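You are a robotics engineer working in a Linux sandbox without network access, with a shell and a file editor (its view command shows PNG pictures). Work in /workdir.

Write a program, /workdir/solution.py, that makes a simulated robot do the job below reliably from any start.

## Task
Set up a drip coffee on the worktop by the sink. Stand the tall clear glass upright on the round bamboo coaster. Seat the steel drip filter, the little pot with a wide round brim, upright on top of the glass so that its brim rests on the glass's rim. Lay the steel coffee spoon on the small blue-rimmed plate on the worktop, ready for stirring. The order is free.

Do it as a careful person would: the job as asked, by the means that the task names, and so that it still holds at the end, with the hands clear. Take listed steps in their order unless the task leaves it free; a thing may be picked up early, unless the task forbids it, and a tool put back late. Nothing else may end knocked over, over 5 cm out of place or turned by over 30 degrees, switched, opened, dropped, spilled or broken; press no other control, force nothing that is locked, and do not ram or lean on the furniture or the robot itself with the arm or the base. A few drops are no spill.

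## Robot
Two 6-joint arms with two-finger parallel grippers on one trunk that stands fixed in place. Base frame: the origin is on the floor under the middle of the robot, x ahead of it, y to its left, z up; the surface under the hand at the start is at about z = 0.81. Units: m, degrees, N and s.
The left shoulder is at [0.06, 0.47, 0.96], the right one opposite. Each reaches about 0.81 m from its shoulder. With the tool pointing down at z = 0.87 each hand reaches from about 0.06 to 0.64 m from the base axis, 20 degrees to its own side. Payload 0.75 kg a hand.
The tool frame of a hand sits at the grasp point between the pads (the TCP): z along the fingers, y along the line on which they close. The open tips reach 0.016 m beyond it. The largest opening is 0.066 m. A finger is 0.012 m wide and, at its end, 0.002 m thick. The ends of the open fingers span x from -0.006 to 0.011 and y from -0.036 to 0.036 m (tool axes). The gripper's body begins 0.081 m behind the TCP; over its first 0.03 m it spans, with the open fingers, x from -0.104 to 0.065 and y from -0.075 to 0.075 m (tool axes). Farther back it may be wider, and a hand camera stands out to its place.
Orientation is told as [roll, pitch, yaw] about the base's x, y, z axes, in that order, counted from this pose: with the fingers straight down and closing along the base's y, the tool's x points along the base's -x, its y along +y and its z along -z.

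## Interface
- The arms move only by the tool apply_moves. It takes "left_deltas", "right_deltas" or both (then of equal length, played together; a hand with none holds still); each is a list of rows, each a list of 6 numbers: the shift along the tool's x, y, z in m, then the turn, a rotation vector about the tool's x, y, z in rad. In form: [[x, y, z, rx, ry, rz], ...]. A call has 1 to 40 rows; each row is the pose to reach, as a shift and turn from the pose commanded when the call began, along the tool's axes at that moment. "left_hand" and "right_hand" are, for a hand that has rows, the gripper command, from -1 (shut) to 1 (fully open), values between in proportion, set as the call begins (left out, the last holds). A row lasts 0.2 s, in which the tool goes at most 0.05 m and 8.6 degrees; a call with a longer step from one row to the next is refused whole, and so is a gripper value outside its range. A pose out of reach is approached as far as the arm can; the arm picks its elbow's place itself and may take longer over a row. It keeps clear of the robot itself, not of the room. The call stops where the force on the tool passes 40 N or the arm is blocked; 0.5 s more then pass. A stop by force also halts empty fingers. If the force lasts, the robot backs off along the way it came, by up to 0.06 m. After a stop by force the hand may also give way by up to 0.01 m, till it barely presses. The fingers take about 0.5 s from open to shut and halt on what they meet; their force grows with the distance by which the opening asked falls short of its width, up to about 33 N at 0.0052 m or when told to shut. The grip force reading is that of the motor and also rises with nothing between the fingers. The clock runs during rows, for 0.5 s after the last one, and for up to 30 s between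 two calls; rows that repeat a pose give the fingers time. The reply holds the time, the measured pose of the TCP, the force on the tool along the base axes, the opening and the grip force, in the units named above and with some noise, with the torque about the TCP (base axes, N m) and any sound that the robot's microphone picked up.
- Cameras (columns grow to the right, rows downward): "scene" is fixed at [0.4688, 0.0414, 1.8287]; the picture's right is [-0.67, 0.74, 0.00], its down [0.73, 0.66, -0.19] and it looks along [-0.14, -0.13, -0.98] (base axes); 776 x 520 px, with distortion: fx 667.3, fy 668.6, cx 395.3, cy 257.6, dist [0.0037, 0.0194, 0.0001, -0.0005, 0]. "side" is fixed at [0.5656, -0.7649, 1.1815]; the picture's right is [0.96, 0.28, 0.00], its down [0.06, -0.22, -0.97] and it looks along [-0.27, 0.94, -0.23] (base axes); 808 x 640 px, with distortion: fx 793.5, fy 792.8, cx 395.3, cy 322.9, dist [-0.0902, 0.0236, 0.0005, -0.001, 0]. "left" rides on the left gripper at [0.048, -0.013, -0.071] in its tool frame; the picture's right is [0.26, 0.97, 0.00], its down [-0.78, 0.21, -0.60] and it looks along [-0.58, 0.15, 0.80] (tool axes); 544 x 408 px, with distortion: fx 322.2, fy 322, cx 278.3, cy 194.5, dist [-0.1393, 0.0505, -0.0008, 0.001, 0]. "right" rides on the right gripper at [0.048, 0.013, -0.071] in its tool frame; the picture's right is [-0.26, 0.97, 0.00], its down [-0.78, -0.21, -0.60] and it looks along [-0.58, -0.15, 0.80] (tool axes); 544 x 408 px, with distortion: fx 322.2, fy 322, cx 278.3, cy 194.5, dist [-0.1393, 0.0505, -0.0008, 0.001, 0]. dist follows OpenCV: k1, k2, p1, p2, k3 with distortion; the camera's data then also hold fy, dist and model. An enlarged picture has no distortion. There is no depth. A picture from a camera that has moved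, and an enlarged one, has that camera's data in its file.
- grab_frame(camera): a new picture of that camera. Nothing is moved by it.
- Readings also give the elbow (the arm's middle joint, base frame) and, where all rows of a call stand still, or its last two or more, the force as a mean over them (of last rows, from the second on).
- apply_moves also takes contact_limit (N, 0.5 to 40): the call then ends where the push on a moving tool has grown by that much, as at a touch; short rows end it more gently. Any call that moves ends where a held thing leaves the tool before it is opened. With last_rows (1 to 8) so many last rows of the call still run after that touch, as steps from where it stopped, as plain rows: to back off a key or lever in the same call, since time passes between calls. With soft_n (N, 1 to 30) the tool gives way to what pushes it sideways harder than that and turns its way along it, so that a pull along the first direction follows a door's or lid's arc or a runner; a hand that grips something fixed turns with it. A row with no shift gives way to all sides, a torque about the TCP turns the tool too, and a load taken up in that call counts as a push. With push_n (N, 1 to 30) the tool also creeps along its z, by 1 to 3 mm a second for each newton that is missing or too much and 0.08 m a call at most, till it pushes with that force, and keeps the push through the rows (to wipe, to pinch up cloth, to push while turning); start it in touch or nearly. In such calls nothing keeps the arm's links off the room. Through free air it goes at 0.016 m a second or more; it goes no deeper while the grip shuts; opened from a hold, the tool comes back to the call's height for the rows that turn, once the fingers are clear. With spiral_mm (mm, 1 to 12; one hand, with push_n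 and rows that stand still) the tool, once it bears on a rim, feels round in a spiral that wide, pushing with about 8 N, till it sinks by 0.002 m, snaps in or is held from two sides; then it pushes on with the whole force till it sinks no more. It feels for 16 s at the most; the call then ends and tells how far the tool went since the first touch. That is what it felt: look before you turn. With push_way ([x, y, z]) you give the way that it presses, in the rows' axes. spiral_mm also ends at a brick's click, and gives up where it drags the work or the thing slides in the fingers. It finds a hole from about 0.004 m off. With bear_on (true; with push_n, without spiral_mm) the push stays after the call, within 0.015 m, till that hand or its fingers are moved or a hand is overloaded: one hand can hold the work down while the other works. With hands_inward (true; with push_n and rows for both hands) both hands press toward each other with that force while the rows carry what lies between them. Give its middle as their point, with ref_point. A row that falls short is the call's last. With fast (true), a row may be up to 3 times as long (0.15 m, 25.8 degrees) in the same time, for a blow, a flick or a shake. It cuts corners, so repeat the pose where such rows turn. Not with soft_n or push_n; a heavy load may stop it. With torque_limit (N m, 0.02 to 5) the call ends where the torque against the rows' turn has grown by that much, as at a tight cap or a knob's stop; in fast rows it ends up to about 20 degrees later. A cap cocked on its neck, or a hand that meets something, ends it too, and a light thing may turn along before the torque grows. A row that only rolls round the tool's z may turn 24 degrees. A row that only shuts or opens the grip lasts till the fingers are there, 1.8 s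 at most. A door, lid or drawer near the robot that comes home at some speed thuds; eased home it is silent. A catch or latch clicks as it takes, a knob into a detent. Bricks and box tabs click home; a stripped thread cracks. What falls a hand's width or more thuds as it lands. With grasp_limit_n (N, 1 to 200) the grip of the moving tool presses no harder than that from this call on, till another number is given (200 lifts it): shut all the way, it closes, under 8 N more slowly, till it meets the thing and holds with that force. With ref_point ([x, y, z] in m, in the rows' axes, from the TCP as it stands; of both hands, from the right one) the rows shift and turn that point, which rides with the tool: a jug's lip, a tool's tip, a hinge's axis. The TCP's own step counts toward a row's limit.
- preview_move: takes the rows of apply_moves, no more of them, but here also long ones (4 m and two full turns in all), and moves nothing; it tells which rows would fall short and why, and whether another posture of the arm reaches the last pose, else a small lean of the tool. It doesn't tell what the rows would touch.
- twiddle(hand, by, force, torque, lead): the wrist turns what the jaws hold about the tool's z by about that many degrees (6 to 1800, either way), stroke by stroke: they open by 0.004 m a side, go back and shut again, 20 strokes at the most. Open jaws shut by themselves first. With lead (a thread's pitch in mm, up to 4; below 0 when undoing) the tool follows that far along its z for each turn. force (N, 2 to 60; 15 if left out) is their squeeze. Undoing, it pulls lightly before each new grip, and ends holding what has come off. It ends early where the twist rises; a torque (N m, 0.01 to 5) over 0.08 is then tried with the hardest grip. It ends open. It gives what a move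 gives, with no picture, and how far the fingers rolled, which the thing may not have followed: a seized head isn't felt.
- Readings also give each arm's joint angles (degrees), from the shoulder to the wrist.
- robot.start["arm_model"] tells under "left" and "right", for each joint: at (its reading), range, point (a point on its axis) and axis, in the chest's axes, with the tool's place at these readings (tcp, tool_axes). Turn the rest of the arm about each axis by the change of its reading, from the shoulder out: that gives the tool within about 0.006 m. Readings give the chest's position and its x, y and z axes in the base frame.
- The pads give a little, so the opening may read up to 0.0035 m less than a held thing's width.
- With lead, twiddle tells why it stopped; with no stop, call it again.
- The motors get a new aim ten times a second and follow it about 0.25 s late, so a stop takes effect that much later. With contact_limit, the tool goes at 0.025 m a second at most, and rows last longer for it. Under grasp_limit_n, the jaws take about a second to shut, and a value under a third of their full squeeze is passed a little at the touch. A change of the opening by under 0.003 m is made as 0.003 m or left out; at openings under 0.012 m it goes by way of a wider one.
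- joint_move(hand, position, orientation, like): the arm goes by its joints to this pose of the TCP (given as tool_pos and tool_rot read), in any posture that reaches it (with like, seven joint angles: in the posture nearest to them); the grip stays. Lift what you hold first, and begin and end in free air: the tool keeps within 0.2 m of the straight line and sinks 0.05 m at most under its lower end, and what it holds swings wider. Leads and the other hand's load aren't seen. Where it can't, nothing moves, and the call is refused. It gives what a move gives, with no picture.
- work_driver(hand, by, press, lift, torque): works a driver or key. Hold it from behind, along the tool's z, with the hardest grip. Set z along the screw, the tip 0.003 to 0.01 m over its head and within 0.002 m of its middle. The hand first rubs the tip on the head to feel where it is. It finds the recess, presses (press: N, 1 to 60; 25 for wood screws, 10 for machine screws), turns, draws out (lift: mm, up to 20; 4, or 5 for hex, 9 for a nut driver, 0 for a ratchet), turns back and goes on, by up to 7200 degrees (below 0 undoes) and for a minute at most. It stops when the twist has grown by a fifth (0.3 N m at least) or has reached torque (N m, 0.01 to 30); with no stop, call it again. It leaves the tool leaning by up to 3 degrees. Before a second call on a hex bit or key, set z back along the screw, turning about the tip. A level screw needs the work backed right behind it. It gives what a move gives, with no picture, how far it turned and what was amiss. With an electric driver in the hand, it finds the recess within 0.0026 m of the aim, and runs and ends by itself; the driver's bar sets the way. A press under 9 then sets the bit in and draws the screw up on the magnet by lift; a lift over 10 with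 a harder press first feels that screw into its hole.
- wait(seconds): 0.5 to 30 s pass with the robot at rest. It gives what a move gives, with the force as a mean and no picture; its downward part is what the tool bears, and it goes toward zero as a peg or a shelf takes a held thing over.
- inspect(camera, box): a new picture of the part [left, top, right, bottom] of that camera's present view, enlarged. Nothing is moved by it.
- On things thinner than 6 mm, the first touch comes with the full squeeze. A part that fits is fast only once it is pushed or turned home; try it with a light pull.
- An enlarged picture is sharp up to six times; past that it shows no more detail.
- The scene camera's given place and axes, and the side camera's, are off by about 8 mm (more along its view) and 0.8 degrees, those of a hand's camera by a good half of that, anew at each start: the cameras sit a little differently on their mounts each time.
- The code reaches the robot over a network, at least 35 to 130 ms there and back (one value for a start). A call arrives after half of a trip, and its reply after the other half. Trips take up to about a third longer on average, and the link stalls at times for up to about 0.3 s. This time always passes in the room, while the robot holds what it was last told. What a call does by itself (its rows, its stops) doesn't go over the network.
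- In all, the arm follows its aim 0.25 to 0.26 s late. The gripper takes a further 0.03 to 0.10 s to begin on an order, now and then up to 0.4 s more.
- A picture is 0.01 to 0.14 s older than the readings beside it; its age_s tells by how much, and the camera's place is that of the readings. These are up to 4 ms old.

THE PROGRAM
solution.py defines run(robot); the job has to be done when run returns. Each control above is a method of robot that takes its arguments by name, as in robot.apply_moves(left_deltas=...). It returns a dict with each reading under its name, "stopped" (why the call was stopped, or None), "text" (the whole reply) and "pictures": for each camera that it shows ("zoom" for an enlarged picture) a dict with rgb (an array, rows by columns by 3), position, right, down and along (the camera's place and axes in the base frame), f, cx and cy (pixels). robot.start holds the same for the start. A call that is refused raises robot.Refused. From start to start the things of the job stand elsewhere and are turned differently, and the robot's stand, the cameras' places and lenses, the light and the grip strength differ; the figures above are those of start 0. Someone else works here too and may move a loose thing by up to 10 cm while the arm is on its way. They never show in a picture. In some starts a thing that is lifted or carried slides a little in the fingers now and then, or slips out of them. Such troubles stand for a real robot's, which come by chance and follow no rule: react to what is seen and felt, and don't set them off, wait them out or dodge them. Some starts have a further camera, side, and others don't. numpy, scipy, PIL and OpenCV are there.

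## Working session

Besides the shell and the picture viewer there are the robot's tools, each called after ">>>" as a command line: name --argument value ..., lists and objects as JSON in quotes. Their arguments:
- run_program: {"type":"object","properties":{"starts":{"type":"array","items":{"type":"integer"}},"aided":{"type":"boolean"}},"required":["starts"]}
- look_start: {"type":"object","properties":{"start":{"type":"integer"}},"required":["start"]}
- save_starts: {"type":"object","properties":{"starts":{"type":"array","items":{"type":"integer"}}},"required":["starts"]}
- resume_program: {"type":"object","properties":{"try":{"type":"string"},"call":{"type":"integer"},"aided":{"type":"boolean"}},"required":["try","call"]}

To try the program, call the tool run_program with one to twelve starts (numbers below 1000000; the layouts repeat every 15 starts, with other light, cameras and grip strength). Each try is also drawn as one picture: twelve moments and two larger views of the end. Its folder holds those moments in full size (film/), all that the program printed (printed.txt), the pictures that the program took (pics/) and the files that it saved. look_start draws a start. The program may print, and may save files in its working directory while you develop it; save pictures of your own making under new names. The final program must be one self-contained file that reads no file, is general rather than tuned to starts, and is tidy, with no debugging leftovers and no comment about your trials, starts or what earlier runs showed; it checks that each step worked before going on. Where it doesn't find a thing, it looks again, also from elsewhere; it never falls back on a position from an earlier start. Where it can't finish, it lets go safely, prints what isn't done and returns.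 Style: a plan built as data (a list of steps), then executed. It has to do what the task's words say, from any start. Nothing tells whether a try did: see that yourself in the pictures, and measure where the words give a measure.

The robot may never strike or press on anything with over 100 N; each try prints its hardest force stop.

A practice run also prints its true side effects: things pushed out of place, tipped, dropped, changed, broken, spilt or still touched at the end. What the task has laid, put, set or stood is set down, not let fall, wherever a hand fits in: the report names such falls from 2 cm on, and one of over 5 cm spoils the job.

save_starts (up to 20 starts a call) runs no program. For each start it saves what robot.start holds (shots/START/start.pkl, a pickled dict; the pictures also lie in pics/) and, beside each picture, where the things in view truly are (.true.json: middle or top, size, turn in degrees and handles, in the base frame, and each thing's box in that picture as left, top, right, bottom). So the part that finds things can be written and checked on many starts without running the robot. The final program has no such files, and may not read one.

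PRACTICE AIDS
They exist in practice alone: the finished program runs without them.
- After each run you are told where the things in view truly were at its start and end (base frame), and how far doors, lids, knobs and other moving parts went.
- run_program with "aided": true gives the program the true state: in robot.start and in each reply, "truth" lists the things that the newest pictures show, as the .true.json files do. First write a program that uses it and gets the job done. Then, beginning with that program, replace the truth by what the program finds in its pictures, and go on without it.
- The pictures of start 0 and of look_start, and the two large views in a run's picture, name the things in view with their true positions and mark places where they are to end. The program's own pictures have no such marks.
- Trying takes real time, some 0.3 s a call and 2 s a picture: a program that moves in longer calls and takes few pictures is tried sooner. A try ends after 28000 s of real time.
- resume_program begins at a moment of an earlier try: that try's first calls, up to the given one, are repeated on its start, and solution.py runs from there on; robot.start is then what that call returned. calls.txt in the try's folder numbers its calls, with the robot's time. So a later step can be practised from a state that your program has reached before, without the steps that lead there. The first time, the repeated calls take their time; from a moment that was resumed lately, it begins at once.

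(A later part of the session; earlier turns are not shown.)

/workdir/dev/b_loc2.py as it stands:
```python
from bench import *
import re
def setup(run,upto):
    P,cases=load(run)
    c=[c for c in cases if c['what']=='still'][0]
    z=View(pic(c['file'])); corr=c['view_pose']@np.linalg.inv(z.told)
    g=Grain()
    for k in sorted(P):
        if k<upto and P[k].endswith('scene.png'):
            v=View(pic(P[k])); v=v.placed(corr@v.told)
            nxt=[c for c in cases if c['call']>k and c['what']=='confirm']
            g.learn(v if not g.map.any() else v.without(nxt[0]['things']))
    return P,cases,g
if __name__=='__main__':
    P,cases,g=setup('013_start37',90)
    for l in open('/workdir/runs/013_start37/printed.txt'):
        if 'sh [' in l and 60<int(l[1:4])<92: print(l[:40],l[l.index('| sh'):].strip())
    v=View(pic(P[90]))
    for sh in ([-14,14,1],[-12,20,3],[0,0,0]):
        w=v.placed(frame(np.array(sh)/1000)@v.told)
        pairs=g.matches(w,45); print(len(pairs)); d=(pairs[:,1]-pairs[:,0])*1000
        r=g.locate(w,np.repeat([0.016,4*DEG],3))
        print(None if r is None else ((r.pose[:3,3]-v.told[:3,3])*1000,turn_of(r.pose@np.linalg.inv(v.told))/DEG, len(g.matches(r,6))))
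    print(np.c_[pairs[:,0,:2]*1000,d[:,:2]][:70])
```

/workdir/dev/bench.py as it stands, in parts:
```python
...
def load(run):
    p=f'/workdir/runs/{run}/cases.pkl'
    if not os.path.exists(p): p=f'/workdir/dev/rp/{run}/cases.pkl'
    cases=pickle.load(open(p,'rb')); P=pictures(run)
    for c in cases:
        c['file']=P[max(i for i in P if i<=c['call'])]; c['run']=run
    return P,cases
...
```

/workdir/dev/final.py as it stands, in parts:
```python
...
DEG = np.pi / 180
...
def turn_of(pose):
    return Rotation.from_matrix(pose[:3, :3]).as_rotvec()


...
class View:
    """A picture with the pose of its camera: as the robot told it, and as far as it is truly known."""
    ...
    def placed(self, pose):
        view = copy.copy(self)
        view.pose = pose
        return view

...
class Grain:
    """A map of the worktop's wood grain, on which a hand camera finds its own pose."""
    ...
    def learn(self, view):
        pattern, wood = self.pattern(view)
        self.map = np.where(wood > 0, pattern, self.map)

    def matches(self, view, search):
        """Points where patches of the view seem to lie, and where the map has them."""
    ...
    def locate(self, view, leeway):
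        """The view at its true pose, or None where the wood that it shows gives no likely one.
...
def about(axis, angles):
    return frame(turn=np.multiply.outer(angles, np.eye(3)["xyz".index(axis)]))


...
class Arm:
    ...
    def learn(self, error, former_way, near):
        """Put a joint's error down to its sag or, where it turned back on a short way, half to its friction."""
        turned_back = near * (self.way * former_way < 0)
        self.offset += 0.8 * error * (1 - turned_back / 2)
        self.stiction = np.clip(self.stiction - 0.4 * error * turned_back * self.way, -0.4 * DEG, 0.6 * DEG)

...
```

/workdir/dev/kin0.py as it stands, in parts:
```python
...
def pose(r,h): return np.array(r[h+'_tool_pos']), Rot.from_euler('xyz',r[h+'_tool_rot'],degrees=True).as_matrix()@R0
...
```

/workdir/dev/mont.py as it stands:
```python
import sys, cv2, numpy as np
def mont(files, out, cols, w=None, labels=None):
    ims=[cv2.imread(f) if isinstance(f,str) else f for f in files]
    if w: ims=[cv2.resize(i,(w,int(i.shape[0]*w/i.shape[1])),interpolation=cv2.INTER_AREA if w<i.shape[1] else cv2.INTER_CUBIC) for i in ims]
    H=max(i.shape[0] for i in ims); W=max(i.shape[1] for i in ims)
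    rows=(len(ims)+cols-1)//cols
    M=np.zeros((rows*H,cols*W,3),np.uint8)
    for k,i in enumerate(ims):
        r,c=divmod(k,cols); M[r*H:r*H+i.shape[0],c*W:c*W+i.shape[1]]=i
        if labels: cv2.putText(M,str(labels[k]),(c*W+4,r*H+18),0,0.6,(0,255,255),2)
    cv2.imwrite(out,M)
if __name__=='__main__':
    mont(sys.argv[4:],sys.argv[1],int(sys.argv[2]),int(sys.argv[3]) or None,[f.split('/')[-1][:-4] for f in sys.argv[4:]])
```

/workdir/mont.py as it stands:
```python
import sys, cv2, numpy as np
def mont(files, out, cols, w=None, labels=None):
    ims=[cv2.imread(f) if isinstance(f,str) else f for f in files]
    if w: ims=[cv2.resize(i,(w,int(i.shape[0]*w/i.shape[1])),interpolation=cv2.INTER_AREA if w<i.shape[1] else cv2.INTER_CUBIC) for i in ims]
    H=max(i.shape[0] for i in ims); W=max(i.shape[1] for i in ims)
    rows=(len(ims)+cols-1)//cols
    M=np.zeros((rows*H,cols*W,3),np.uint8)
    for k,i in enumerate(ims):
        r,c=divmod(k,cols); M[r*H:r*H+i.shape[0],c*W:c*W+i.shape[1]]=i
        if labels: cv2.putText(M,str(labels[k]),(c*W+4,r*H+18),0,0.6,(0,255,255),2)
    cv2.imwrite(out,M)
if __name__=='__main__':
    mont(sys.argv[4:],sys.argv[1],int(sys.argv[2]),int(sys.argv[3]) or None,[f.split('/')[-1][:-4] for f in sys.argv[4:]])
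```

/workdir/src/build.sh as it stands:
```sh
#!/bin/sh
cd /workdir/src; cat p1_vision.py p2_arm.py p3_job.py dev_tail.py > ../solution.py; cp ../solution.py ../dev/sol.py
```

>>> run_program --starts '[1112,2353,3594,4835,6076,7317,8558,9799,11040,12281,13522,14763]' --aided false

```text
start 1112: the program ran to its end; ended at 268 s after 141 calls; force stops 0; side effects: none; picture: runs/017_start1112/film.png
truly, at the start (base frame, m): tall glass middle [0.547, -0.059, 0.868], turned -56.0 degrees; bamboo coaster middle [0.299, -0.039, 0.813], turned 138.0 degrees; drip coffee filter middle [0.313, 0.182, 0.843], turned 84.0 degrees; coffee spoon middle [0.388, 0.315, 0.815], turned 6.0 degrees; small plate middle [0.516, 0.128, 0.821], turned 61.0 degrees; muddy lime middle [0.42, -0.096, 0.829], turned -90.0 degrees; sink tap spout middle [0.692, -0.862, 1.154], turned to 0.0 degrees (shut 0.0, open 60.0); bag of lemons middle [0.744, -0.598, 1.236], turned -90.0 degrees; dish brush middle [0.4, 0.5, 0.83], turned -90.0 degrees; muddy lime middle [0.37, -0.156, 0.828], turned -90.0 degrees; soap pump middle [0.756, -0.51, 0.965], slid to -0.0 (shut 0.0, open 0.014); opened fish sauce bottle cap middle [0.72, 0.31, 1.004], turned -90.0 degrees; small plate middle [0.46, -0.68, 0.639], turned -90.0 degrees; rice bowl middle [0.44, -0.522, 0.656], turned -90.0 degrees
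truly, at the end (base frame, m): tall glass middle [0.303, -0.041, 0.874], turned -57.0 degrees; bamboo coaster middle [0.299, -0.039, 0.813], turned 138.0 degrees; drip coffee filter middle [0.303, -0.039, 0.96], turned 43.0 degrees; coffee spoon middle [0.512, 0.123, 0.835], turned 139.0 degrees; small plate middle [0.516, 0.128, 0.821], turned 61.0 degrees; dish brush middle [0.4, 0.5, 0.83], turned -90.0 degrees; wiping cloth middle [0.49, 0.801, 0.816], its own corners [[0.371, 0.836, 0.813], [0.372, 0.832, 0.82], [0.589, 0.868, 0.819], [0.588, 0.872, 0.813]], 53% lying open; tomato ketchup bottle flip lid middle [0.73, 0.535, 1.01], turned to -0.0 degrees (shut 0.0, open 150.0)
truly, parts that move: sink tap spout turns from 0 (shut) to 60 (open) degrees: 0 at the start, 0 to 0 on the way, 0 at the end; soap pump slides from 0 (shut) to 14 (open) mm: -0 at the start, -0 to -0 on the way, -0 at the end; tomato ketchup bottle flip lid turns from 0 (shut) to 150 (open) degrees: -0 at the start, -0 to -0 on the way, -0 at the end; top window-side drawer slides from 0 (shut) to 360 (open) mm: -0 at the start, -0 to -0 on the way, -0 at the end
Setback: the spoon is not where it was seen
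glass on the coaster: done
spoon on the plate: done
filter on the glass: done

start 2353: the program ran to its end; ended at 291 s after 162 calls; force stops 0; side effects: none; picture: runs/017_start2353/film.png
truly, at the start (base frame, m): tall glass middle [0.578, -0.036, 0.868], turned -42.0 degrees; bamboo coaster middle [0.35, 0.061, 0.813], turned 118.0 degrees; drip coffee filter middle [0.3, 0.202, 0.843], turned 30.0 degrees; coffee spoon middle [0.41, 0.318, 0.815], turned 168.0 degrees; small plate middle [0.556, 0.18, 0.821], turned -97.0 degrees; dish brush middle [0.4, 0.5, 0.83], turned -90.0 degrees; bag of lemons middle [0.744, -0.598, 1.236], turned -90.0 degrees; sink tap spout middle [0.692, -0.862, 1.154], turned to 0.0 degrees (shut 0.0, open 60.0); opened fish sauce bottle cap middle [0.72, 0.31, 1.004], turned -90.0 degrees; soap pump middle [0.756, -0.51, 0.965], slid to -0.0 (shut 0.0, open 0.014); small plate middle [0.46, -0.68, 0.639], turned -90.0 degrees; rice bowl middle [0.44, -0.522, 0.656], turned -90.0 degrees; muddy lime middle [0.42, -0.044, 0.829], turned -90.0 degrees; bag of chayote middle [0.745, -0.42, 1.234], turned -90.0 degrees; rice bowl middle [0.765, -0.632, 0.842], turned -90.0 degrees
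truly, at the end (base frame, m): tall glass middle [0.35, 0.059, 0.874], turned -20.0 degrees; bamboo coaster middle [0.35, 0.061, 0.813], turned 118.0 degrees; drip coffee filter middle [0.348, 0.06, 0.96], turned 14.0 degrees; coffee spoon middle [0.568, 0.166, 0.83], turned 139.0 degrees; small plate middle [0.556, 0.18, 0.821], turned -97.0 degrees; dish brush middle [0.4, 0.5, 0.83], turned -90.0 degrees; wiping cloth middle [0.49, 0.801, 0.816], its own corners [[0.371, 0.836, 0.813], [0.372, 0.832, 0.82], [0.589, 0.868, 0.819], [0.588, 0.872, 0.813]], 53% lying open
truly, parts that move: sink tap spout turns from 0 (shut) to 60 (open) degrees: 0 at the start, 0 to 0 on the way, 0 at the end; soap pump slides from 0 (shut) to 14 (open) mm: -0 at the start, -0 to -0 on the way, -0 at the end; tomato ketchup bottle flip lid turns from 0 (shut) to 150 (open) degrees: -0 at the start, -0 to -0 on the way, -0 at the end; top window-side drawer slides from 0 (shut) to 360 (open) mm: -0 at the start, -0 to -0 on the way, -0 at the end
Setback: the glass is not where it was seen
Setback: the left arm stopped in row 4 (left hand): the held thing left the tool; the commanded pose is now the measured one
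glass on the coaster: done
spoon on the plate: done
filter on the glass: done

start 3594: the program ran to its end; ended at 278 s after 141 calls; force stops 0; side effects: none; picture: runs/017_start3594/film.png
truly, at the start (base frame, m): tall glass middle [0.511, -0.131, 0.868], turned 33.0 degrees; bamboo coaster middle [0.329, -0.02, 0.813], turned 166.0 degrees; drip coffee filter middle [0.353, 0.129, 0.843], turned -8.0 degrees; coffee spoon middle [0.309, 0.282, 0.815], turned 50.0 degrees; small plate middle [0.556, 0.118, 0.821], turned -154.0 degrees; muddy lime middle [0.42, -0.107, 0.829], turned -90.0 degrees; muddy lime middle [0.37, -0.167, 0.828], turned -90.0 degrees; sink tap spout middle [0.692, -0.862, 1.154], turned to 0.0 degrees (shut 0.0, open 60.0); bag of lemons middle [0.744, -0.598, 1.236], turned -90.0 degrees; small plate middle [0.46, -0.68, 0.639], turned -90.0 degrees
truly, at the end (base frame, m): tall glass middle [0.328, -0.02, 0.874], turned 59.0 degrees; bamboo coaster middle [0.329, -0.02, 0.813], turned 166.0 degrees; drip coffee filter middle [0.329, -0.021, 0.96], turned -36.0 degrees; coffee spoon middle [0.556, 0.115, 0.834], turned 138.0 degrees; small plate middle [0.556, 0.118, 0.821], turned -154.0 degrees; dish brush middle [0.4, 0.5, 0.83], turned -90.0 degrees; bag of lemons middle [0.744, -0.598, 1.236], turned -90.0 degrees; mung bean jar lid middle [0.71, 0.43, 0.915], turned -90.0 degrees
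truly, parts that move: sink tap spout turns from 0 (shut) to 60 (open) degrees: 0 at the start, 0 to 0 on the way, 0 at the end; top window-side drawer slides from 0 (shut) to 360 (open) mm: -0 at the start, -0 to -0 on the way, -0 at the end; soap pump slides from 0 (shut) to 14 (open) mm: -0 at the start, -0 to -0 on the way, -0 at the end; tomato ketchup bottle flip lid turns from 0 (shut) to 150 (open) degrees: -0 at the start, -0 to -0 on the way, -0 at the end; basin cupboard right door turns from 0 (shut) to 100 (open) degrees: 0 at the start, 0 to 0 on the way, 0 at the end
Setback: the glass is not where it was seen
glass on the coaster: done
spoon on the plate: done
filter on the glass: done

start 4835: the program ran to its end; ended at 231 s after 121 calls; force stops 0; side effects: none; picture: runs/017_start4835/film.png
truly, at the start (base frame, m): tall glass middle [0.56, -0.09, 0.868], turned 39.0 degrees; bamboo coaster middle [0.356, -0.105, 0.813], turned -171.0 degrees; drip coffee filter middle [0.398, 0.07, 0.843], turned -104.0 degrees; coffee spoon middle [0.473, 0.252, 0.815], turned 37.0 degrees; small plate middle [0.604, 0.055, 0.821], turned 1.0 degrees; muddy lime middle [0.47, -0.159, 0.829], turned -90.0 degrees; sink tap spout middle [0.742, -0.862, 1.154], turned to 0.0 degrees (shut 0.0, open 60.0); muddy lime middle [0.42, -0.219, 0.828], turned -90.0 degrees
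truly, at the end (base frame, m): tall glass middle [0.36, -0.098, 0.874], turned 38.0 degrees; bamboo coaster middle [0.356, -0.105, 0.813], turned -171.0 degrees; drip coffee filter middle [0.36, -0.102, 0.96], turned -129.0 degrees; coffee spoon middle [0.601, 0.053, 0.834], turned -40.0 degrees; small plate middle [0.604, 0.055, 0.821], turned 1.0 degrees; dish brush middle [0.45, 0.5, 0.83], turned -90.0 degrees; muddy lime middle [0.42, -0.219, 0.828], turned -90.0 degrees
truly, parts that move: sink tap spout turns from 0 (shut) to 60 (open) degrees: 0 at the start, 0 to 0 on the way, 0 at the end; top window-side drawer slides from 0 (shut) to 360 (open) mm: -0 at the start, -0 to -0 on the way, -0 at the end
glass on the coaster: done
spoon on the plate: done
filter on the glass: done

start 6076: the program ran to its end; ended at 352 s after 161 calls; force stops 0; side effects: none; picture: runs/017_start6076/film.png
truly, at the start (base frame, m): tall glass middle [0.59, -0.158, 0.868], turned -54.0 degrees; bamboo coaster middle [0.31, -0.094, 0.813], turned -38.0 degrees; drip coffee filter middle [0.337, 0.073, 0.843], turned -130.0 degrees; coffee spoon middle [0.478, 0.217, 0.815], turned -2.0 degrees; small plate middle [0.531, 0.08, 0.821], turned 48.0 degrees; muddy lime middle [0.42, -0.151, 0.829], turned -90.0 degrees; sink tap spout middle [0.692, -0.862, 1.154], turned to 0.0 degrees (shut 0.0, open 60.0); muddy lime middle [0.37, -0.211, 0.828], turned -90.0 degrees
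truly, at the end (base frame, m): tall glass middle [0.59, -0.158, 0.868], turned -54.0 degrees; bamboo coaster middle [0.31, -0.094, 0.813], turned -38.0 degrees; drip coffee filter middle [0.337, 0.073, 0.843], turned -130.0 degrees; coffee spoon middle [0.478, 0.217, 0.815], turned -2.0 degrees; small plate middle [0.531, 0.08, 0.821], turned 48.0 degrees; dish brush middle [0.4, 0.5, 0.83], turned -90.0 degrees; muddy lime middle [0.37, -0.211, 0.828], turned -90.0 degrees; bag of chayote middle [0.745, -0.42, 1.234], turned -90.0 degrees; bag of lemons middle [0.744, -0.598, 1.236], turned -90.0 degrees; soap pump middle [0.756, -0.51, 0.965], slid to -0.0 (shut 0.0, open 0.014); muddy lime middle [0.42, -0.151, 0.829], turned -90.0 degrees
truly, parts that move: sink tap spout turns from 0 (shut) to 60 (open) degrees: 0 at the start, 0 to 0 on the way, 0 at the end; soap pump slides from 0 (shut) to 14 (open) mm: -0 at the start, -0 to -0 on the way, -0 at the end
Setback: the glass is not where it was seen
Setback: the glass is not where it was seen
Setback: the plate is not where it was seen
Setback: the plate is not where it was seen
Setback: the glass is not where it was seen
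Setback: the glass is not where it was seen
Setback: the plate is not where it was seen
Setback: the plate is not where it was seen
Setback: the glass is not where it was seen
Setback: the glass is not where it was seen
Setback: the plate is not where it was seen
Setback: the plate is not where it was seen
glass on the coaster: NOT done
spoon on the plate: NOT done
filter on the glass: NOT done

start 7317: the program ran to its end; ended at 218 s after 124 calls; force stops 0; side effects: none; picture: runs/017_start7317/film.png
truly, at the start (base frame, m): tall glass middle [0.537, -0.031, 0.868], turned -116.0 degrees; bamboo coaster middle [0.297, -0.045, 0.813], turned 94.0 degrees; drip coffee filter middle [0.331, 0.111, 0.843], turned -100.0 degrees; coffee spoon middle [0.307, 0.31, 0.815], turned 120.0 degrees; small plate middle [0.553, 0.166, 0.821], turned 102.0 degrees; dish brush middle [0.4, 0.45, 0.83], turned -90.0 degrees; opened fish sauce bottle cap middle [0.72, 0.26, 1.004], turned -90.0 degrees; mung bean jar lid middle [0.71, 0.38, 0.915], turned -90.0 degrees; tomato ketchup bottle flip lid middle [0.73, 0.485, 1.01], turned to -0.0 degrees (shut 0.0, open 150.0); opened fish sauce bottle middle [0.72, 0.26, 0.91], turned -90.0 degrees; mung bean jar middle [0.71, 0.38, 0.865], turned -90.0 degrees; tomato ketchup bottle middle [0.73, 0.485, 0.908], turned -90.0 degrees; bag of lemons middle [0.744, -0.648, 1.236], turned -90.0 degrees; flask cup middle [0.73, 0.59, 1.042], turned -90.0 degrees; soap pump middle [0.756, -0.56, 0.965], slid to -0.0 (shut 0.0, open 0.014); sink tap spout middle [0.692, -0.912, 1.154], turned to 0.0 degrees (shut 0.0, open 60.0)
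truly, at the end (base frame, m): tall glass middle [0.294, -0.052, 0.874], turned -122.0 degrees; bamboo coaster middle [0.297, -0.045, 0.813], turned 94.0 degrees; drip coffee filter middle [0.297, -0.05, 0.96], turned -140.0 degrees; coffee spoon middle [0.567, 0.155, 0.83], turned 149.0 degrees; small plate middle [0.553, 0.166, 0.821], turned 102.0 degrees; dish brush middle [0.4, 0.45, 0.83], turned -90.0 degrees; wiping cloth middle [0.49, 0.751, 0.816], its own corners [[0.371, 0.786, 0.813], [0.372, 0.782, 0.82], [0.589, 0.818, 0.819], [0.588, 0.823, 0.813]], 53% lying open; flask cup middle [0.73, 0.59, 1.042], turned -90.0 degrees
truly, parts that move: tomato ketchup bottle flip lid turns from 0 (shut) to 150 (open) degrees: -0 at the start, -0 to -0 on the way, -0 at the end; soap pump slides from 0 (shut) to 14 (open) mm: -0 at the start, -0 to -0 on the way, -0 at the end; sink tap spout turns from 0 (shut) to 60 (open) degrees: 0 at the start, 0 to 0 on the way, 0 at the end; top window-side drawer slides from 0 (shut) to 360 (open) mm: -0 at the start, -0 to -0 on the way, -0 at the end; basin cupboard right door turns from 0 (shut) to 100 (open) degrees: 0 at the start, 0 to 0 on the way, 0 at the end
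glass on the coaster: done
spoon on the plate: done
filter on the glass: done

start 8558: the program ran to its end; ended at 213 s after 118 calls; force stops 0; side effects: none; picture: runs/017_start8558/film.png
truly, at the start (base frame, m): tall glass middle [0.546, -0.168, 0.868], turned -32.0 degrees; bamboo coaster middle [0.316, -0.155, 0.813], turned -8.0 degrees; drip coffee filter middle [0.315, 0.025, 0.843], turned 55.0 degrees; coffee spoon middle [0.415, 0.206, 0.815], turned -36.0 degrees; small plate middle [0.564, 0.011, 0.821], turned 158.0 degrees; muddy lime middle [0.37, -0.283, 0.828], turned -90.0 degrees; muddy lime middle [0.42, -0.223, 0.829], turned -90.0 degrees; dish brush middle [0.4, 0.45, 0.83], turned -90.0 degrees
truly, at the end (base frame, m): tall glass middle [0.316, -0.156, 0.874], turned -37.0 degrees; bamboo coaster middle [0.316, -0.155, 0.813], turned -8.0 degrees; drip coffee filter middle [0.316, -0.157, 0.96], turned 60.0 degrees; coffee spoon middle [0.548, 0.02, 0.83], turned -41.0 degrees; small plate middle [0.564, 0.011, 0.821], turned 158.0 degrees; dish brush middle [0.4, 0.45, 0.83], turned -90.0 degrees; muddy lime middle [0.37, -0.283, 0.828], turned -90.0 degrees; wiping cloth middle [0.49, 0.751, 0.816], its own corners [[0.371, 0.786, 0.813], [0.372, 0.782, 0.82], [0.589, 0.818, 0.819], [0.588, 0.823, 0.813]], 53% lying open; muddy lime middle [0.42, -0.223, 0.829], turned -90.0 degrees; flask cup middle [0.73, 0.59, 1.042], turned -90.0 degrees
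truly, parts that move: tomato ketchup bottle flip lid turns from 0 (shut) to 150 (open) degrees: -0 at the start, -0 to -0 on the way, -0 at the end; top window-side drawer slides from 0 (shut) to 360 (open) mm: -0 at the start, -0 to -0 on the way, -0 at the end
glass on the coaster: done
spoon on the plate: done
filter on the glass: done

start 9799: the program ran to its end; ended at 236 s after 134 calls; force stops 0; side effects: none; picture: runs/017_start9799/film.png
truly, at the start (base frame, m): tall glass middle [0.541, -0.125, 0.868], turned 8.0 degrees; bamboo coaster middle [0.3, -0.086, 0.813], turned -139.0 degrees; drip coffee filter middle [0.353, 0.058, 0.843], turned -160.0 degrees; coffee spoon middle [0.339, 0.228, 0.815], turned -58.0 degrees; small plate middle [0.533, 0.056, 0.821], turned -147.0 degrees; muddy lime middle [0.42, -0.132, 0.829], turned -90.0 degrees; muddy lime middle [0.37, -0.192, 0.828], turned -90.0 degrees; sink tap spout middle [0.692, -0.862, 1.154], turned to 0.0 degrees (shut 0.0, open 60.0); bag of lemons middle [0.744, -0.598, 1.236], turned -90.0 degrees; small plate middle [0.46, -0.68, 0.639], turned -90.0 degrees
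truly, at the end (base frame, m): tall glass middle [0.302, -0.084, 0.874], turned 3.0 degrees; bamboo coaster middle [0.3, -0.086, 0.813], turned -139.0 degrees; drip coffee filter middle [0.303, -0.085, 0.96], turned -151.0 degrees; coffee spoon middle [0.52, 0.064, 0.83], turned -37.0 degrees; small plate middle [0.533, 0.056, 0.821], turned -147.0 degrees; dish brush middle [0.4, 0.5, 0.83], turned -90.0 degrees; wiping cloth middle [0.49, 0.801, 0.816], its own corners [[0.371, 0.836, 0.813], [0.372, 0.832, 0.82], [0.589, 0.868, 0.819], [0.588, 0.873, 0.813]], 53% lying open; muddy lime middle [0.37, -0.192, 0.828], turned -90.0 degrees; tomato ketchup bottle flip lid middle [0.73, 0.535, 1.01], turned to -0.0 degrees (shut 0.0, open 150.0)
truly, parts that move: sink tap spout turns from 0 (shut) to 60 (open) degrees: 0 at the start, 0 to 0 on the way, 0 at the end; tomato ketchup bottle flip lid turns from 0 (shut) to 150 (open) degrees: -0 at the start, -0 to -0 on the way, -0 at the end; top window-side drawer slides from 0 (shut) to 360 (open) mm: -0 at the start, -0 to -0 on the way, -0 at the end
glass on the coaster: done
spoon on the plate: done
filter on the glass: done

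start 11040: the program ran to its end; ended at 220 s after 121 calls; force stops 0; side effects: none; picture: runs/017_start11040/film.png
truly, at the start (base frame, m): tall glass middle [0.57, -0.18, 0.868], turned 31.0 degrees; bamboo coaster middle [0.308, -0.092, 0.813], turned 112.0 degrees; drip coffee filter middle [0.293, 0.041, 0.843], turned -162.0 degrees; coffee spoon middle [0.419, 0.2, 0.815], turned 148.0 degrees; small plate middle [0.505, -0.006, 0.821], turned -4.0 degrees; sink tap spout middle [0.692, -0.862, 1.154], turned to 0.0 degrees (shut 0.0, open 60.0); muddy lime middle [0.391, -0.24, 0.829], turned -90.0 degrees
truly, at the end (base frame, m): tall glass middle [0.308, -0.092, 0.874], turned 44.0 degrees; bamboo coaster middle [0.308, -0.092, 0.813], turned 112.0 degrees; drip coffee filter middle [0.306, -0.097, 0.96], turned -156.0 degrees; coffee spoon middle [0.5, -0.006, 0.834], turned 139.0 degrees; small plate middle [0.505, -0.006, 0.821], turned -4.0 degrees; dish brush middle [0.4, 0.5, 0.83], turned -90.0 degrees; muddy lime middle [0.341, -0.3, 0.828], turned -90.0 degrees; muddy lime middle [0.391, -0.24, 0.829], turned -90.0 degrees; wiping cloth middle [0.49, 0.801, 0.816], its own corners [[0.371, 0.836, 0.813], [0.372, 0.832, 0.82], [0.589, 0.868, 0.819], [0.588, 0.872, 0.813]], 53% lying open; bag of lemons middle [0.744, -0.598, 1.236], turned -90.0 degrees
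truly, parts that move: sink tap spout turns from 0 (shut) to 60 (open) degrees: 0 at the start, 0 to 0 on the way, 0 at the end; soap pump slides from 0 (shut) to 14 (open) mm: -0 at the start, -0 to -0 on the way, -0 at the end; top window-side drawer slides from 0 (shut) to 360 (open) mm: -0 at the start, -0 to -0 on the way, -0 at the end; tomato ketchup bottle flip lid turns from 0 (shut) to 150 (open) degrees: -0 at the start, -0 to -0 on the way, -0 at the end
glass on the coaster: done
spoon on the plate: done
filter on the glass: done

start 12281: the program ran to its end; ended at 237 s after 127 calls; force stops 0; side effects: none; picture: runs/017_start12281/film.png
truly, at the start (base frame, m): tall glass middle [0.55, -0.212, 0.868], turned -162.0 degrees; bamboo coaster middle [0.312, -0.139, 0.813], turned -57.0 degrees; drip coffee filter middle [0.36, 0.04, 0.843], turned 170.0 degrees; coffee spoon middle [0.47, 0.151, 0.815], turned -5.0 degrees; small plate middle [0.529, -0.018, 0.821], turned -1.0 degrees; muddy lime middle [0.37, -0.278, 0.828], turned -90.0 degrees; muddy lime middle [0.42, -0.218, 0.829], turned -90.0 degrees; dish brush middle [0.4, 0.45, 0.83], turned -90.0 degrees
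truly, at the end (base frame, m): tall glass middle [0.312, -0.14, 0.874], turned 170.0 degrees; bamboo coaster middle [0.312, -0.139, 0.813], turned -57.0 degrees; drip coffee filter middle [0.315, -0.14, 0.96], turned 161.0 degrees; coffee spoon middle [0.527, -0.021, 0.835], turned -50.0 degrees; small plate middle [0.529, -0.018, 0.821], turned -1.0 degrees; dish brush middle [0.4, 0.45, 0.83], turned -90.0 degrees; muddy lime middle [0.37, -0.278, 0.828], turned -90.0 degrees; wiping cloth middle [0.49, 0.751, 0.816], its own corners [[0.371, 0.786, 0.813], [0.372, 0.782, 0.82], [0.589, 0.818, 0.819], [0.588, 0.822, 0.813]], 53% lying open; muddy lime middle [0.42, -0.218, 0.829], turned -90.0 degrees
truly, parts that move: soap pump slides from 0 (shut) to 14 (open) mm: -0 at the start, -0 to -0 on the way, -0 at the end; top window-side drawer slides from 0 (shut) to 360 (open) mm: -0 at the start, -0 to -0 on the way, -0 at the end
glass on the coaster: done
spoon on the plate: done
filter on the glass: done

start 13522: the program ran to its end; ended at 268 s after 135 calls; force stops 0; side effects: none; picture: runs/017_start13522/film.png
truly, at the start (base frame, m): tall glass middle [0.586, -0.175, 0.868], turned -122.0 degrees; bamboo coaster middle [0.3, -0.198, 0.813], turned 73.0 degrees; drip coffee filter middle [0.346, -0.016, 0.843], turned 126.0 degrees; coffee spoon middle [0.324, 0.18, 0.815], turned 72.0 degrees; small plate middle [0.561, 0.001, 0.821], turned -76.0 degrees; muddy lime middle [0.37, -0.29, 0.828], turned -90.0 degrees; muddy lime middle [0.42, -0.23, 0.829], turned -90.0 degrees; dish brush middle [0.4, 0.4, 0.83], turned -90.0 degrees
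truly, at the end (base frame, m): tall glass middle [0.301, -0.201, 0.874], turned -150.0 degrees; bamboo coaster middle [0.3, -0.198, 0.813], turned 73.0 degrees; drip coffee filter middle [0.303, -0.202, 0.96], turned 80.0 degrees; coffee spoon middle [0.559, 0.0, 0.834], turned -39.0 degrees; small plate middle [0.561, 0.001, 0.821], turned -76.0 degrees; dish brush middle [0.4, 0.4, 0.83], turned -90.0 degrees; muddy lime middle [0.37, -0.29, 0.828], turned -90.0 degrees; wiping cloth middle [0.49, 0.701, 0.816], its own corners [[0.371, 0.736, 0.813], [0.372, 0.732, 0.82], [0.589, 0.768, 0.819], [0.588, 0.773, 0.813]], 53% lying open; muddy lime middle [0.42, -0.23, 0.829], turned -90.0 degrees; bag of chayote middle [0.745, -0.52, 1.234], turned -90.0 degrees
truly, parts that move: top window-side drawer slides from 0 (shut) to 360 (open) mm: -0 at the start, -0 to -0 on the way, -0 at the end
Setback: the glass is not where it was seen
glass on the coaster: done
spoon on the plate: done
filter on the glass: done

start 14763: the program ran to its end; ended at 262 s after 142 calls; force stops 0; side effects: none; picture: runs/017_start14763/film.png
truly, at the start (base frame, m): tall glass middle [0.474, -0.216, 0.868], turned 23.0 degrees; bamboo coaster middle [0.319, -0.107, 0.813], turned -92.0 degrees; drip coffee filter middle [0.341, 0.113, 0.843], turned -83.0 degrees; coffee spoon middle [0.469, 0.217, 0.815], turned -77.0 degrees; small plate middle [0.569, 0.01, 0.821], turned -3.0 degrees; sink tap spout middle [0.692, -0.862, 1.154], turned to 0.0 degrees (shut 0.0, open 60.0); muddy lime middle [0.391, -0.24, 0.829], turned -90.0 degrees
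truly, at the end (base frame, m): tall glass middle [0.321, -0.107, 0.874], turned 49.0 degrees; bamboo coaster middle [0.319, -0.107, 0.813], turned -93.0 degrees; drip coffee filter middle [0.323, -0.11, 0.96], turned -105.0 degrees; coffee spoon middle [0.57, 0.005, 0.834], turned -32.0 degrees; small plate middle [0.569, 0.01, 0.821], turned -2.0 degrees; dish brush middle [0.4, 0.5, 0.83], turned -90.0 degrees; muddy lime middle [0.341, -0.3, 0.828], turned -90.0 degrees; muddy lime middle [0.391, -0.24, 0.829], turned -90.0 degrees; wiping cloth middle [0.49, 0.801, 0.816], its own corners [[0.371, 0.836, 0.813], [0.372, 0.832, 0.82], [0.589, 0.868, 0.819], [0.588, 0.873, 0.813]], 53% lying open; tomato ketchup bottle flip lid middle [0.73, 0.535, 1.01], turned to -0.0 degrees (shut 0.0, open 150.0); flask cup middle [0.73, 0.64, 1.042], turned -90.0 degrees; mung bean jar lid middle [0.71, 0.43, 0.915], turned -90.0 degrees
truly, parts that move: sink tap spout turns from 0 (shut) to 60 (open) degrees: 0 at the start, 0 to 0 on the way, 0 at the end; tomato ketchup bottle flip lid turns from 0 (shut) to 150 (open) degrees: -0 at the start, -0 to -0 on the way, -0 at the end; top window-side drawer slides from 0 (shut) to 360 (open) mm: -0 at the start, -0 to -0 on the way, -0 at the end; soap pump slides from 0 (shut) to 14 (open) mm: -0 at the start, -0 to -0 on the way, -0 at the end
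Setback: the glass is not where it was seen
glass on the coaster: done
spoon on the plate: done
filter on the glass: done
```

View /workdir/runs/017_start6076/film.png

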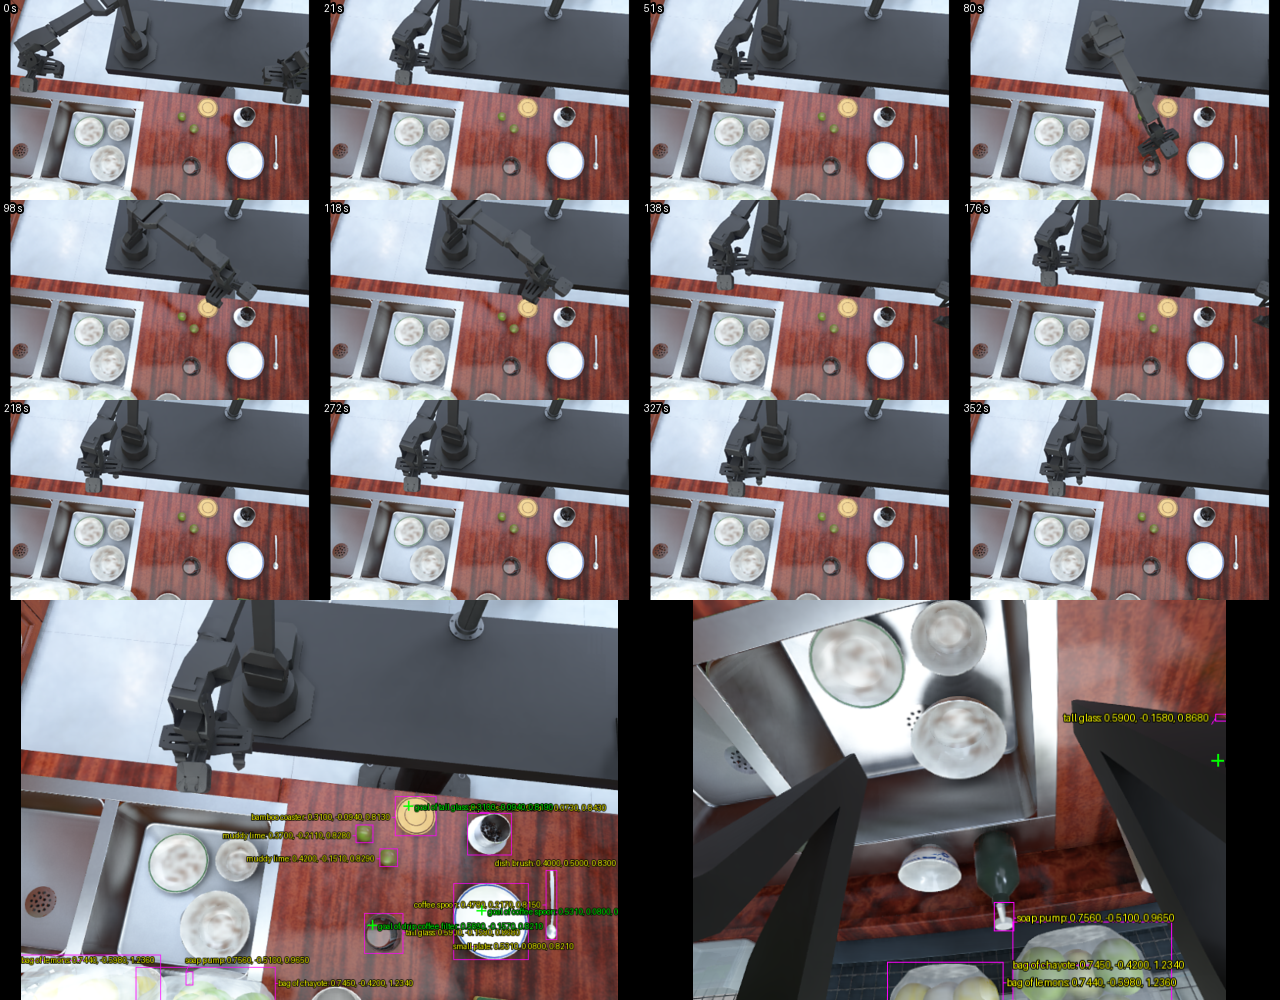

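```bash
cd /workdir; ls runs/017_start6076/pics | grep png | head -60 | tr '\n' ' '; head -50 runs/017_start6076/calls.txt | tr '\n' ';'
```

```text
000_left.png 000_right.png 000_scene.png 000_side.png 004_scene.png 005_zoom.png 006_zoom.png 007_scene.png 008_zoom.png 009_zoom.png 010_zoom.png 011_zoom.png 013_zoom.png 016_left.png 017_zoom.png 020_right.png 022_right.png 027_scene.png 028_zoom.png 029_zoom.png 030_zoom.png 031_zoom.png 033_zoom.png 036_left.png 037_zoom.png 040_right.png 042_right.png 047_scene.png 048_zoom.png 049_zoom.png 050_zoom.png 051_zoom.png 053_zoom.png 056_right.png 057_zoom.png 060_scene.png 061_zoom.png 062_zoom.png 063_zoom.png 064_zoom.png 066_zoom.png 069_right.png 070_zoom.png 073_scene.png 074_zoom.png 075_zoom.png 076_zoom.png 077_zoom.png 078_zoom.png 082_left.png 083_zoom.png 085_right.png 088_right.png 092_scene.png 093_zoom.png 094_zoom.png 095_zoom.png 096_zoom.png 097_zoom.png 100_left.png 1 8.2 s apply_moves;2 10.9 s apply_moves;3 11.0 s grab_frame;4 12.1 s inspect;5 14.3 s inspect;6 15.3 s grab_frame;7 16.4 s inspect;8 17.9 s inspect;9 19.3 s inspect;10 20.8 s inspect;11 22.0 s inspect;12 28.9 s apply_moves;13 29.0 s grab_frame;14 30.1 s inspect;15 35.4 s apply_moves;16 35.6 s grab_frame;17 38.0 s apply_moves;18 38.1 s grab_frame;19 45.1 s apply_moves;20 50.7 s apply_moves;21 50.8 s grab_frame;22 52.1 s inspect;23 53.2 s inspect;24 54.3 s inspect;25 55.9 s inspect;26 57.1 s inspect;27 64.0 s apply_moves;28 64.1 s grab_frame;29 65.0 s inspect;30 70.6 s apply_moves;31 70.7 s grab_frame;32 72.5 s apply_moves;33 72.7 s grab_frame;34 79.7 s apply_moves;35 85.5 s apply_moves;36 85.6 s grab_frame;37 86.8 s inspect;38 88.2 s inspect;39 89.7 s inspect;40 91.3 s inspect;41 92.5 s inspect;42 98.3 s apply_moves;43 98.4 s grab_frame;44 99.8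 s inspect;45 105.2 s apply_moves;46 105.3 s grab_frame;47 106.5 s inspect;48 107.9 s inspect;49 109.5 s inspect;50 111.0 s inspect;
```

```bash
cd /workdir/runs/017_start6076/pics; python3 /workdir/dev/mont.py /workdir/v/a.png 3 544 000_right.png 020_right.png 022_right.png 056_right.png 057_zoom.png 007_scene.png; cat 007_scene.json; cat 000_right.json
```

```text
{"position": [0.6481, -0.2528, 1.9416], "right": [-0.1098, 0.994, 0.0], "down": [0.9518, 0.1051, -0.288], "along": [-0.2862, -0.0316, -0.9576], "f": 648.4, "cx": 395.3, "cy": 257.6, "fy": 649.8, "dist": [0.0037, 0.0194, 0.0001, -0.0005, 0], "model": "radial", "age_s": 0.031}{"position": [0.2778, -0.711, 1.1337], "right": [0.2571, 0.9663, 0.0167], "down": [0.7908, -0.2203, 0.5711], "along": [0.5555, -0.1336, -0.8207], "f": 322.2, "cx": 278.3, "cy": 194.5, "fy": 322.0, "dist": [-0.1393, 0.0505, -0.0008, 0.001, 0], "model": "radial", "age_s": 0.041}
```

View /workdir/v/a.png

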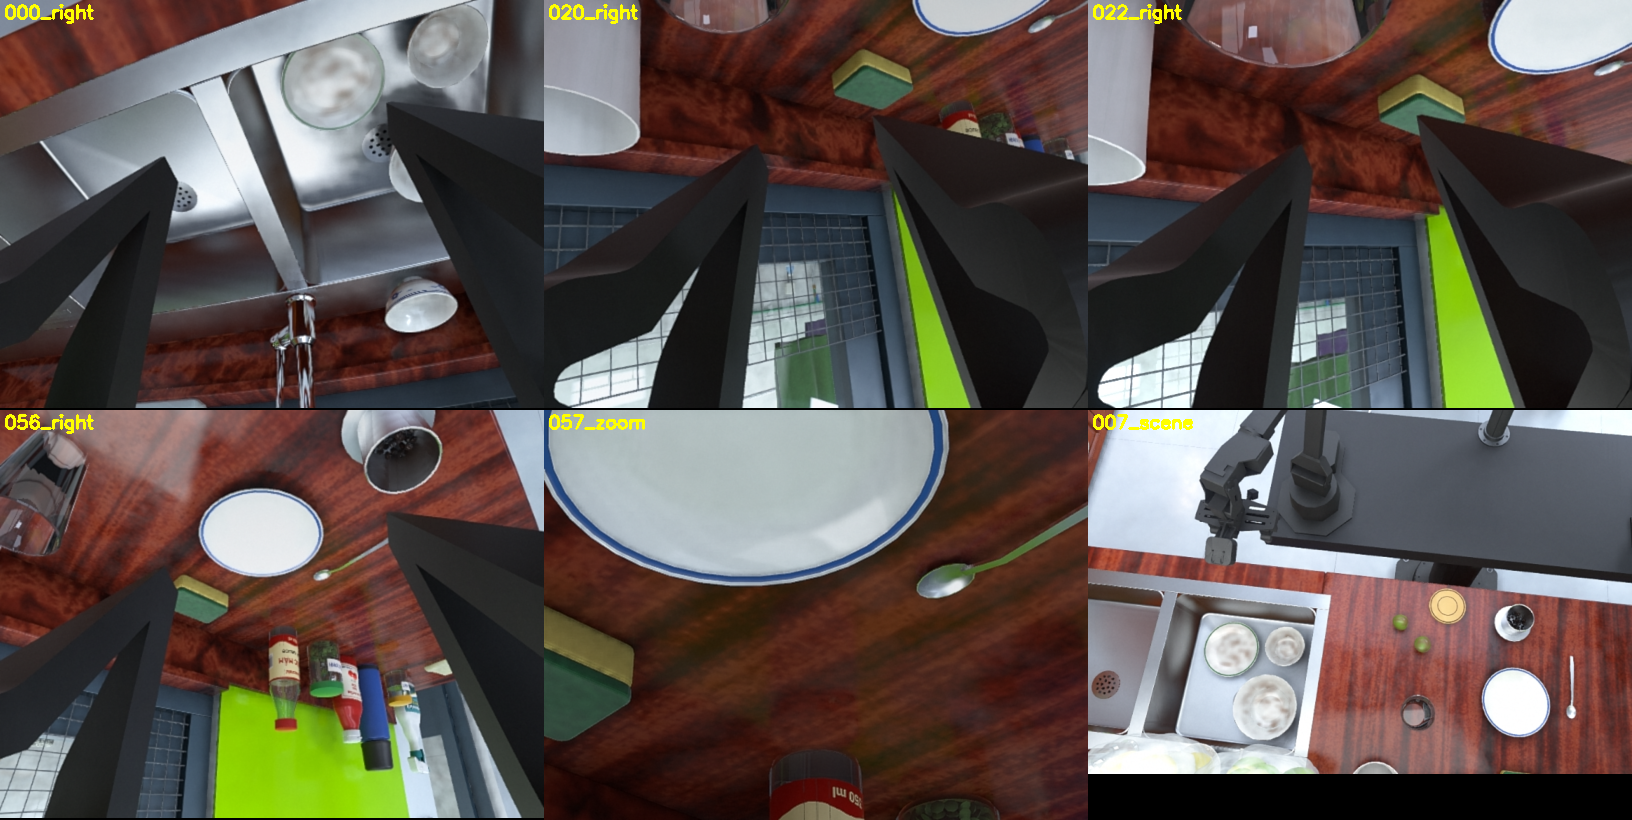

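```bash
cd /workdir; ls dev; cat > dev/r6076.py <<'E'
import sys,json,numpy as np,cv2; sys.path.insert(0,'/workdir/dev')
from final import *
from PIL import Image
np.set_printoptions(suppress=True,precision=4,linewidth=200)
D='/workdir/runs/017_start6076/pics/'
def pic(n):
    p=json.load(open(D+n+'.json')); p['rgb']=np.array(Image.open(D+n+'.png').convert('RGB')); return p
sc=View(pic('007_scene')); g=Grain(); g.learn(sc)
for n in ['016_left','056_right','020_right','022_right']:
    v=View(pic(n))
    for a in (0,-0.05,-0.1,-0.15,0.05,0.1,0.15):
        w=v.placed(v.pose@about('x',a))
        m=g.matches(w,45)
        L=g.locate(w,np.repeat([0.05,0.5],3))
        if L is None: print(n,a,len(m),None)
        else:
            d=np.linalg.inv(v.pose)@L.pose
            print(n,a,len(m),d[:3,3]*1000,turn_of(d)/DEG,len(g.matches(L,4)))
E
python3 dev/r6076.py
```

```text
ana1.py
b_fuse.py
b_held.py
b_held2.py
b_held3.py
b_hid.py
b_loc.py
b_loc2.py
b_loc3.py
b_loc4.py
b_loc5.py
b_loc6.py
b_mount.py
b_mount2.py
b_neg.py
b_neg2.py
b_rest.py
b_watch.py
b_z.py
bench.py
calls.py
data.py
draw.py
ends.py
errs.py
final.py
find.pkl
fing.pkl
fing0.py
fric.py
fric2.py
kin0.py
lib0.py
loc0.py
mont.py
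replay.py
rp
rp1.txt
rp2.txt
sol.py
summ.py
t_find.py
t_plan.py
016_left 0 707 [ 10.8467 -10.2463 -14.2761] [ 0.7317  1.4829 -0.7972] 631
016_left -0.05 643 [ 12.5778 -32.5663 -26.5835] [-3.4152  1.2514 -1.1876] 174
016_left -0.1 632 [ 15.2654 -59.167   53.6045] [-10.3625  -1.3413   1.474 ] 66
016_left -0.15 637 [-45.0419 -60.2444  32.4417] [-13.698    3.7546   0.6068] 84
016_left 0.05 587 [ 11.185   -9.5845 -13.7368] [ 0.7828  1.4684 -0.8405] 629
016_left 0.1 527 [ 11.1045 -10.0537 -13.936 ] [ 0.7423  1.4687 -0.8162] 633
016_left 0.15 489 [ 10.8344 -10.3119 -14.6659] [ 0.7267  1.4701 -0.7949] 631
056_right 0 657 [ 7.1464 13.8969 21.5097] [-3.1762 -0.3541  3.5485] 540
056_right -0.05 677 [ 7.1025 13.8165 21.5628] [-3.1869 -0.3504  3.5526] 540
056_right -0.1 662 [ 7.2829 13.6589 21.7351] [-3.2042 -0.3762  3.5485] 540
056_right -0.15 558 [ 7.2827 13.6491 21.7522] [-3.2042 -0.3765  3.548 ] 540
056_right 0.05 630 [-68.2865   2.8604  49.6821] [5.7578 8.0368 0.6884] 75
056_right 0.1 578 [-48.7096 -59.9526  69.0356] [0.1215 4.641  6.1306] 71
056_right 0.15 580 [-33.0807 -19.2205 -48.6343] [6.3671 1.4426 0.8254] 84
020_right 0 315 [-14.2731 -22.6454  26.4204] [ 1.7086 -0.7693  4.8506] 46
020_right -0.05 313 [ 7.1425  7.4034 23.535 ] [-3.7448 -1.9355  3.0446] 195
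020_right -0.1 296 [ 7.1921  7.2043 23.4208] [-3.7783 -1.9359  3.0298] 195
020_right -0.15 261 [ 7.1542  7.1286 23.4456] [-3.7876 -1.9295  3.0293] 195
020_right 0.05 307 None
020_right 0.1 267 None
020_right 0.15 248 [ 30.4233  12.2135 -59.7934] [11.4822 -4.425  -2.2678] 27
022_right 0 245 None
022_right -0.05 261 [ 3.771   7.1543 24.7822] [-3.785  -2.6683  2.5892] 182
022_right -0.1 293 [ 3.9126  7.5258 24.1755] [-3.7657 -2.7136  2.5578] 182
022_right -0.15 249 [ 3.8717  7.4428 24.253 ] [-3.7743 -2.7032  2.5592] 182
022_right 0.05 214 None
022_right 0.1 183 None
022_right 0.15 181 None
```

```bash
cd /workdir; cp solution.py src/final_017.py.txt; for p in p1_vision p2_arm p3_job; do cp src/$p.py src/${p}_017.py.txt; done; sh src/build.sh; cat dev/b_loc6.py | head -60; cat dev/bench.py | head -60
```

```text
from b_loc2 import *
import sol,inspect,textwrap
src=textwrap.dedent(inspect.getsource(sol.Grain.locate))
def variant(expr):
    d=dict(vars(sol)); exec(src.replace('0.003 * step / leeway',expr),d); return d['locate']
V={'now':variant('0.003 * step / leeway'),'q3':variant('np.tile(0.003/4 * step / leeway,16)'),'q6':variant('np.tile(0.006/4 * step / leeway,16)'),'q10':variant('np.tile(0.01/4 * step / leeway,16)')}
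rng=np.random.default_rng(0); R={k:[] for k in V}
for run in ['013_start36','013_start33','013_start44','013_start34','013_start31']:
    P,cases,g=setup(run,60)
    for c in cases:
        if c['what'] in('pick sees','held') and (c['name']=='spoon' or rng.random()<0.3):
            v=view_of(c); ref=v.pose
            bad=run=='013_start36' and c['call']<100 and c['name']=='spoon'
            if bad: ref=frame((0.0017,0.0112,0.007))@ref
            for t in range(4 if bad else 1):
                lee=np.repeat([0.001+0.025*.15,(0.3+6*.15)*DEG],3)
                e=rng.normal(0,1,6)*lee*0.4
                w=v.placed(ref@frame(e[:3],e[3:])); out=[]
                for k,f in V.items():
                    r=f(g,w,lee); r=w if r is None else r
                    tip=np.array([[0,0,0.11]]); d=(apply(r.pose,tip)-apply(ref,tip))[0]*1000
                    out.append(d)
                    if not bad: R[k].append(np.linalg.norm(d))
                if bad and c['call'] in (65,86): print(c['call'],*out)
for k,r in R.items(): print(k,len(r),np.percentile(r,[50,90,100]))
import sys,pickle,os,numpy as np,cv2
sys.path.insert(0,'/workdir/dev')
from sol import *
np.set_printoptions(suppress=True,linewidth=220,precision=1)
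import glob,json
def pictures(run):
    calls=[l.split() for l in open(f'/workdir/runs/{run}/calls.txt') if l[0].isdigit()]
    idx=[int(c[0]) for c in calls if c[3] in('grab_frame','inspect')]
    files=[f for f in sorted(glob.glob(f'/workdir/runs/{run}/pics/*.png'),key=lambda f:int(os.path.basename(f).split('_')[0])) if not os.path.basename(f).startswith('000')]
    assert len(idx)==len(files),(len(idx),len(files))
    return dict(zip(idx,files))
def pic(f):
    d=json.load(open(f[:-4]+'.json')); d['rgb']=cv2.imread(f)[...,::-1]; return d
def load(run):
    p=f'/workdir/runs/{run}/cases.pkl'
    if not os.path.exists(p): p=f'/workdir/dev/rp/{run}/cases.pkl'
    cases=pickle.load(open(p,'rb')); P=pictures(run)
    for c in cases:
        c['file']=P[max(i for i in P if i<=c['call'])]; c['run']=run
    return P,cases
def view_of(c,masked=True):
    v=View(pic(c['file'])).placed(c['view_pose'])
    if masked: v.clear=np.unpackbits(c['clear'])[:v.clear.size].reshape(v.clear.shape).astype(np.float32)
    return v
def draw(view,name,pose,path,col=(0,255,255),im=None):
    if im is None: im=np.clip(view.rgb[...,::-1]*(0.6+0.4*view.clear[...,None]),0,255).astype(np.uint8).copy()
    for u in view.project(view.contour(name,pose)):
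        if np.abs(u).max()<3000: cv2.circle(im,tuple(np.round(u*8).astype(int)),8,col,-1,cv2.LINE_AA,3)
    if path: cv2.imwrite(path,im)
    return im
def err(name,pose,t):
    if t is None: return 'no truth'
    mid=pose[:3,3]+pose[:3,2]*SHAPES[name].height/2
    return f"-true {(mid-t['centre'])*1000} lean {pose[:2,2]/DEG} |{lean_of(pose)/DEG:.1f}| true {t['tilt']}"
```

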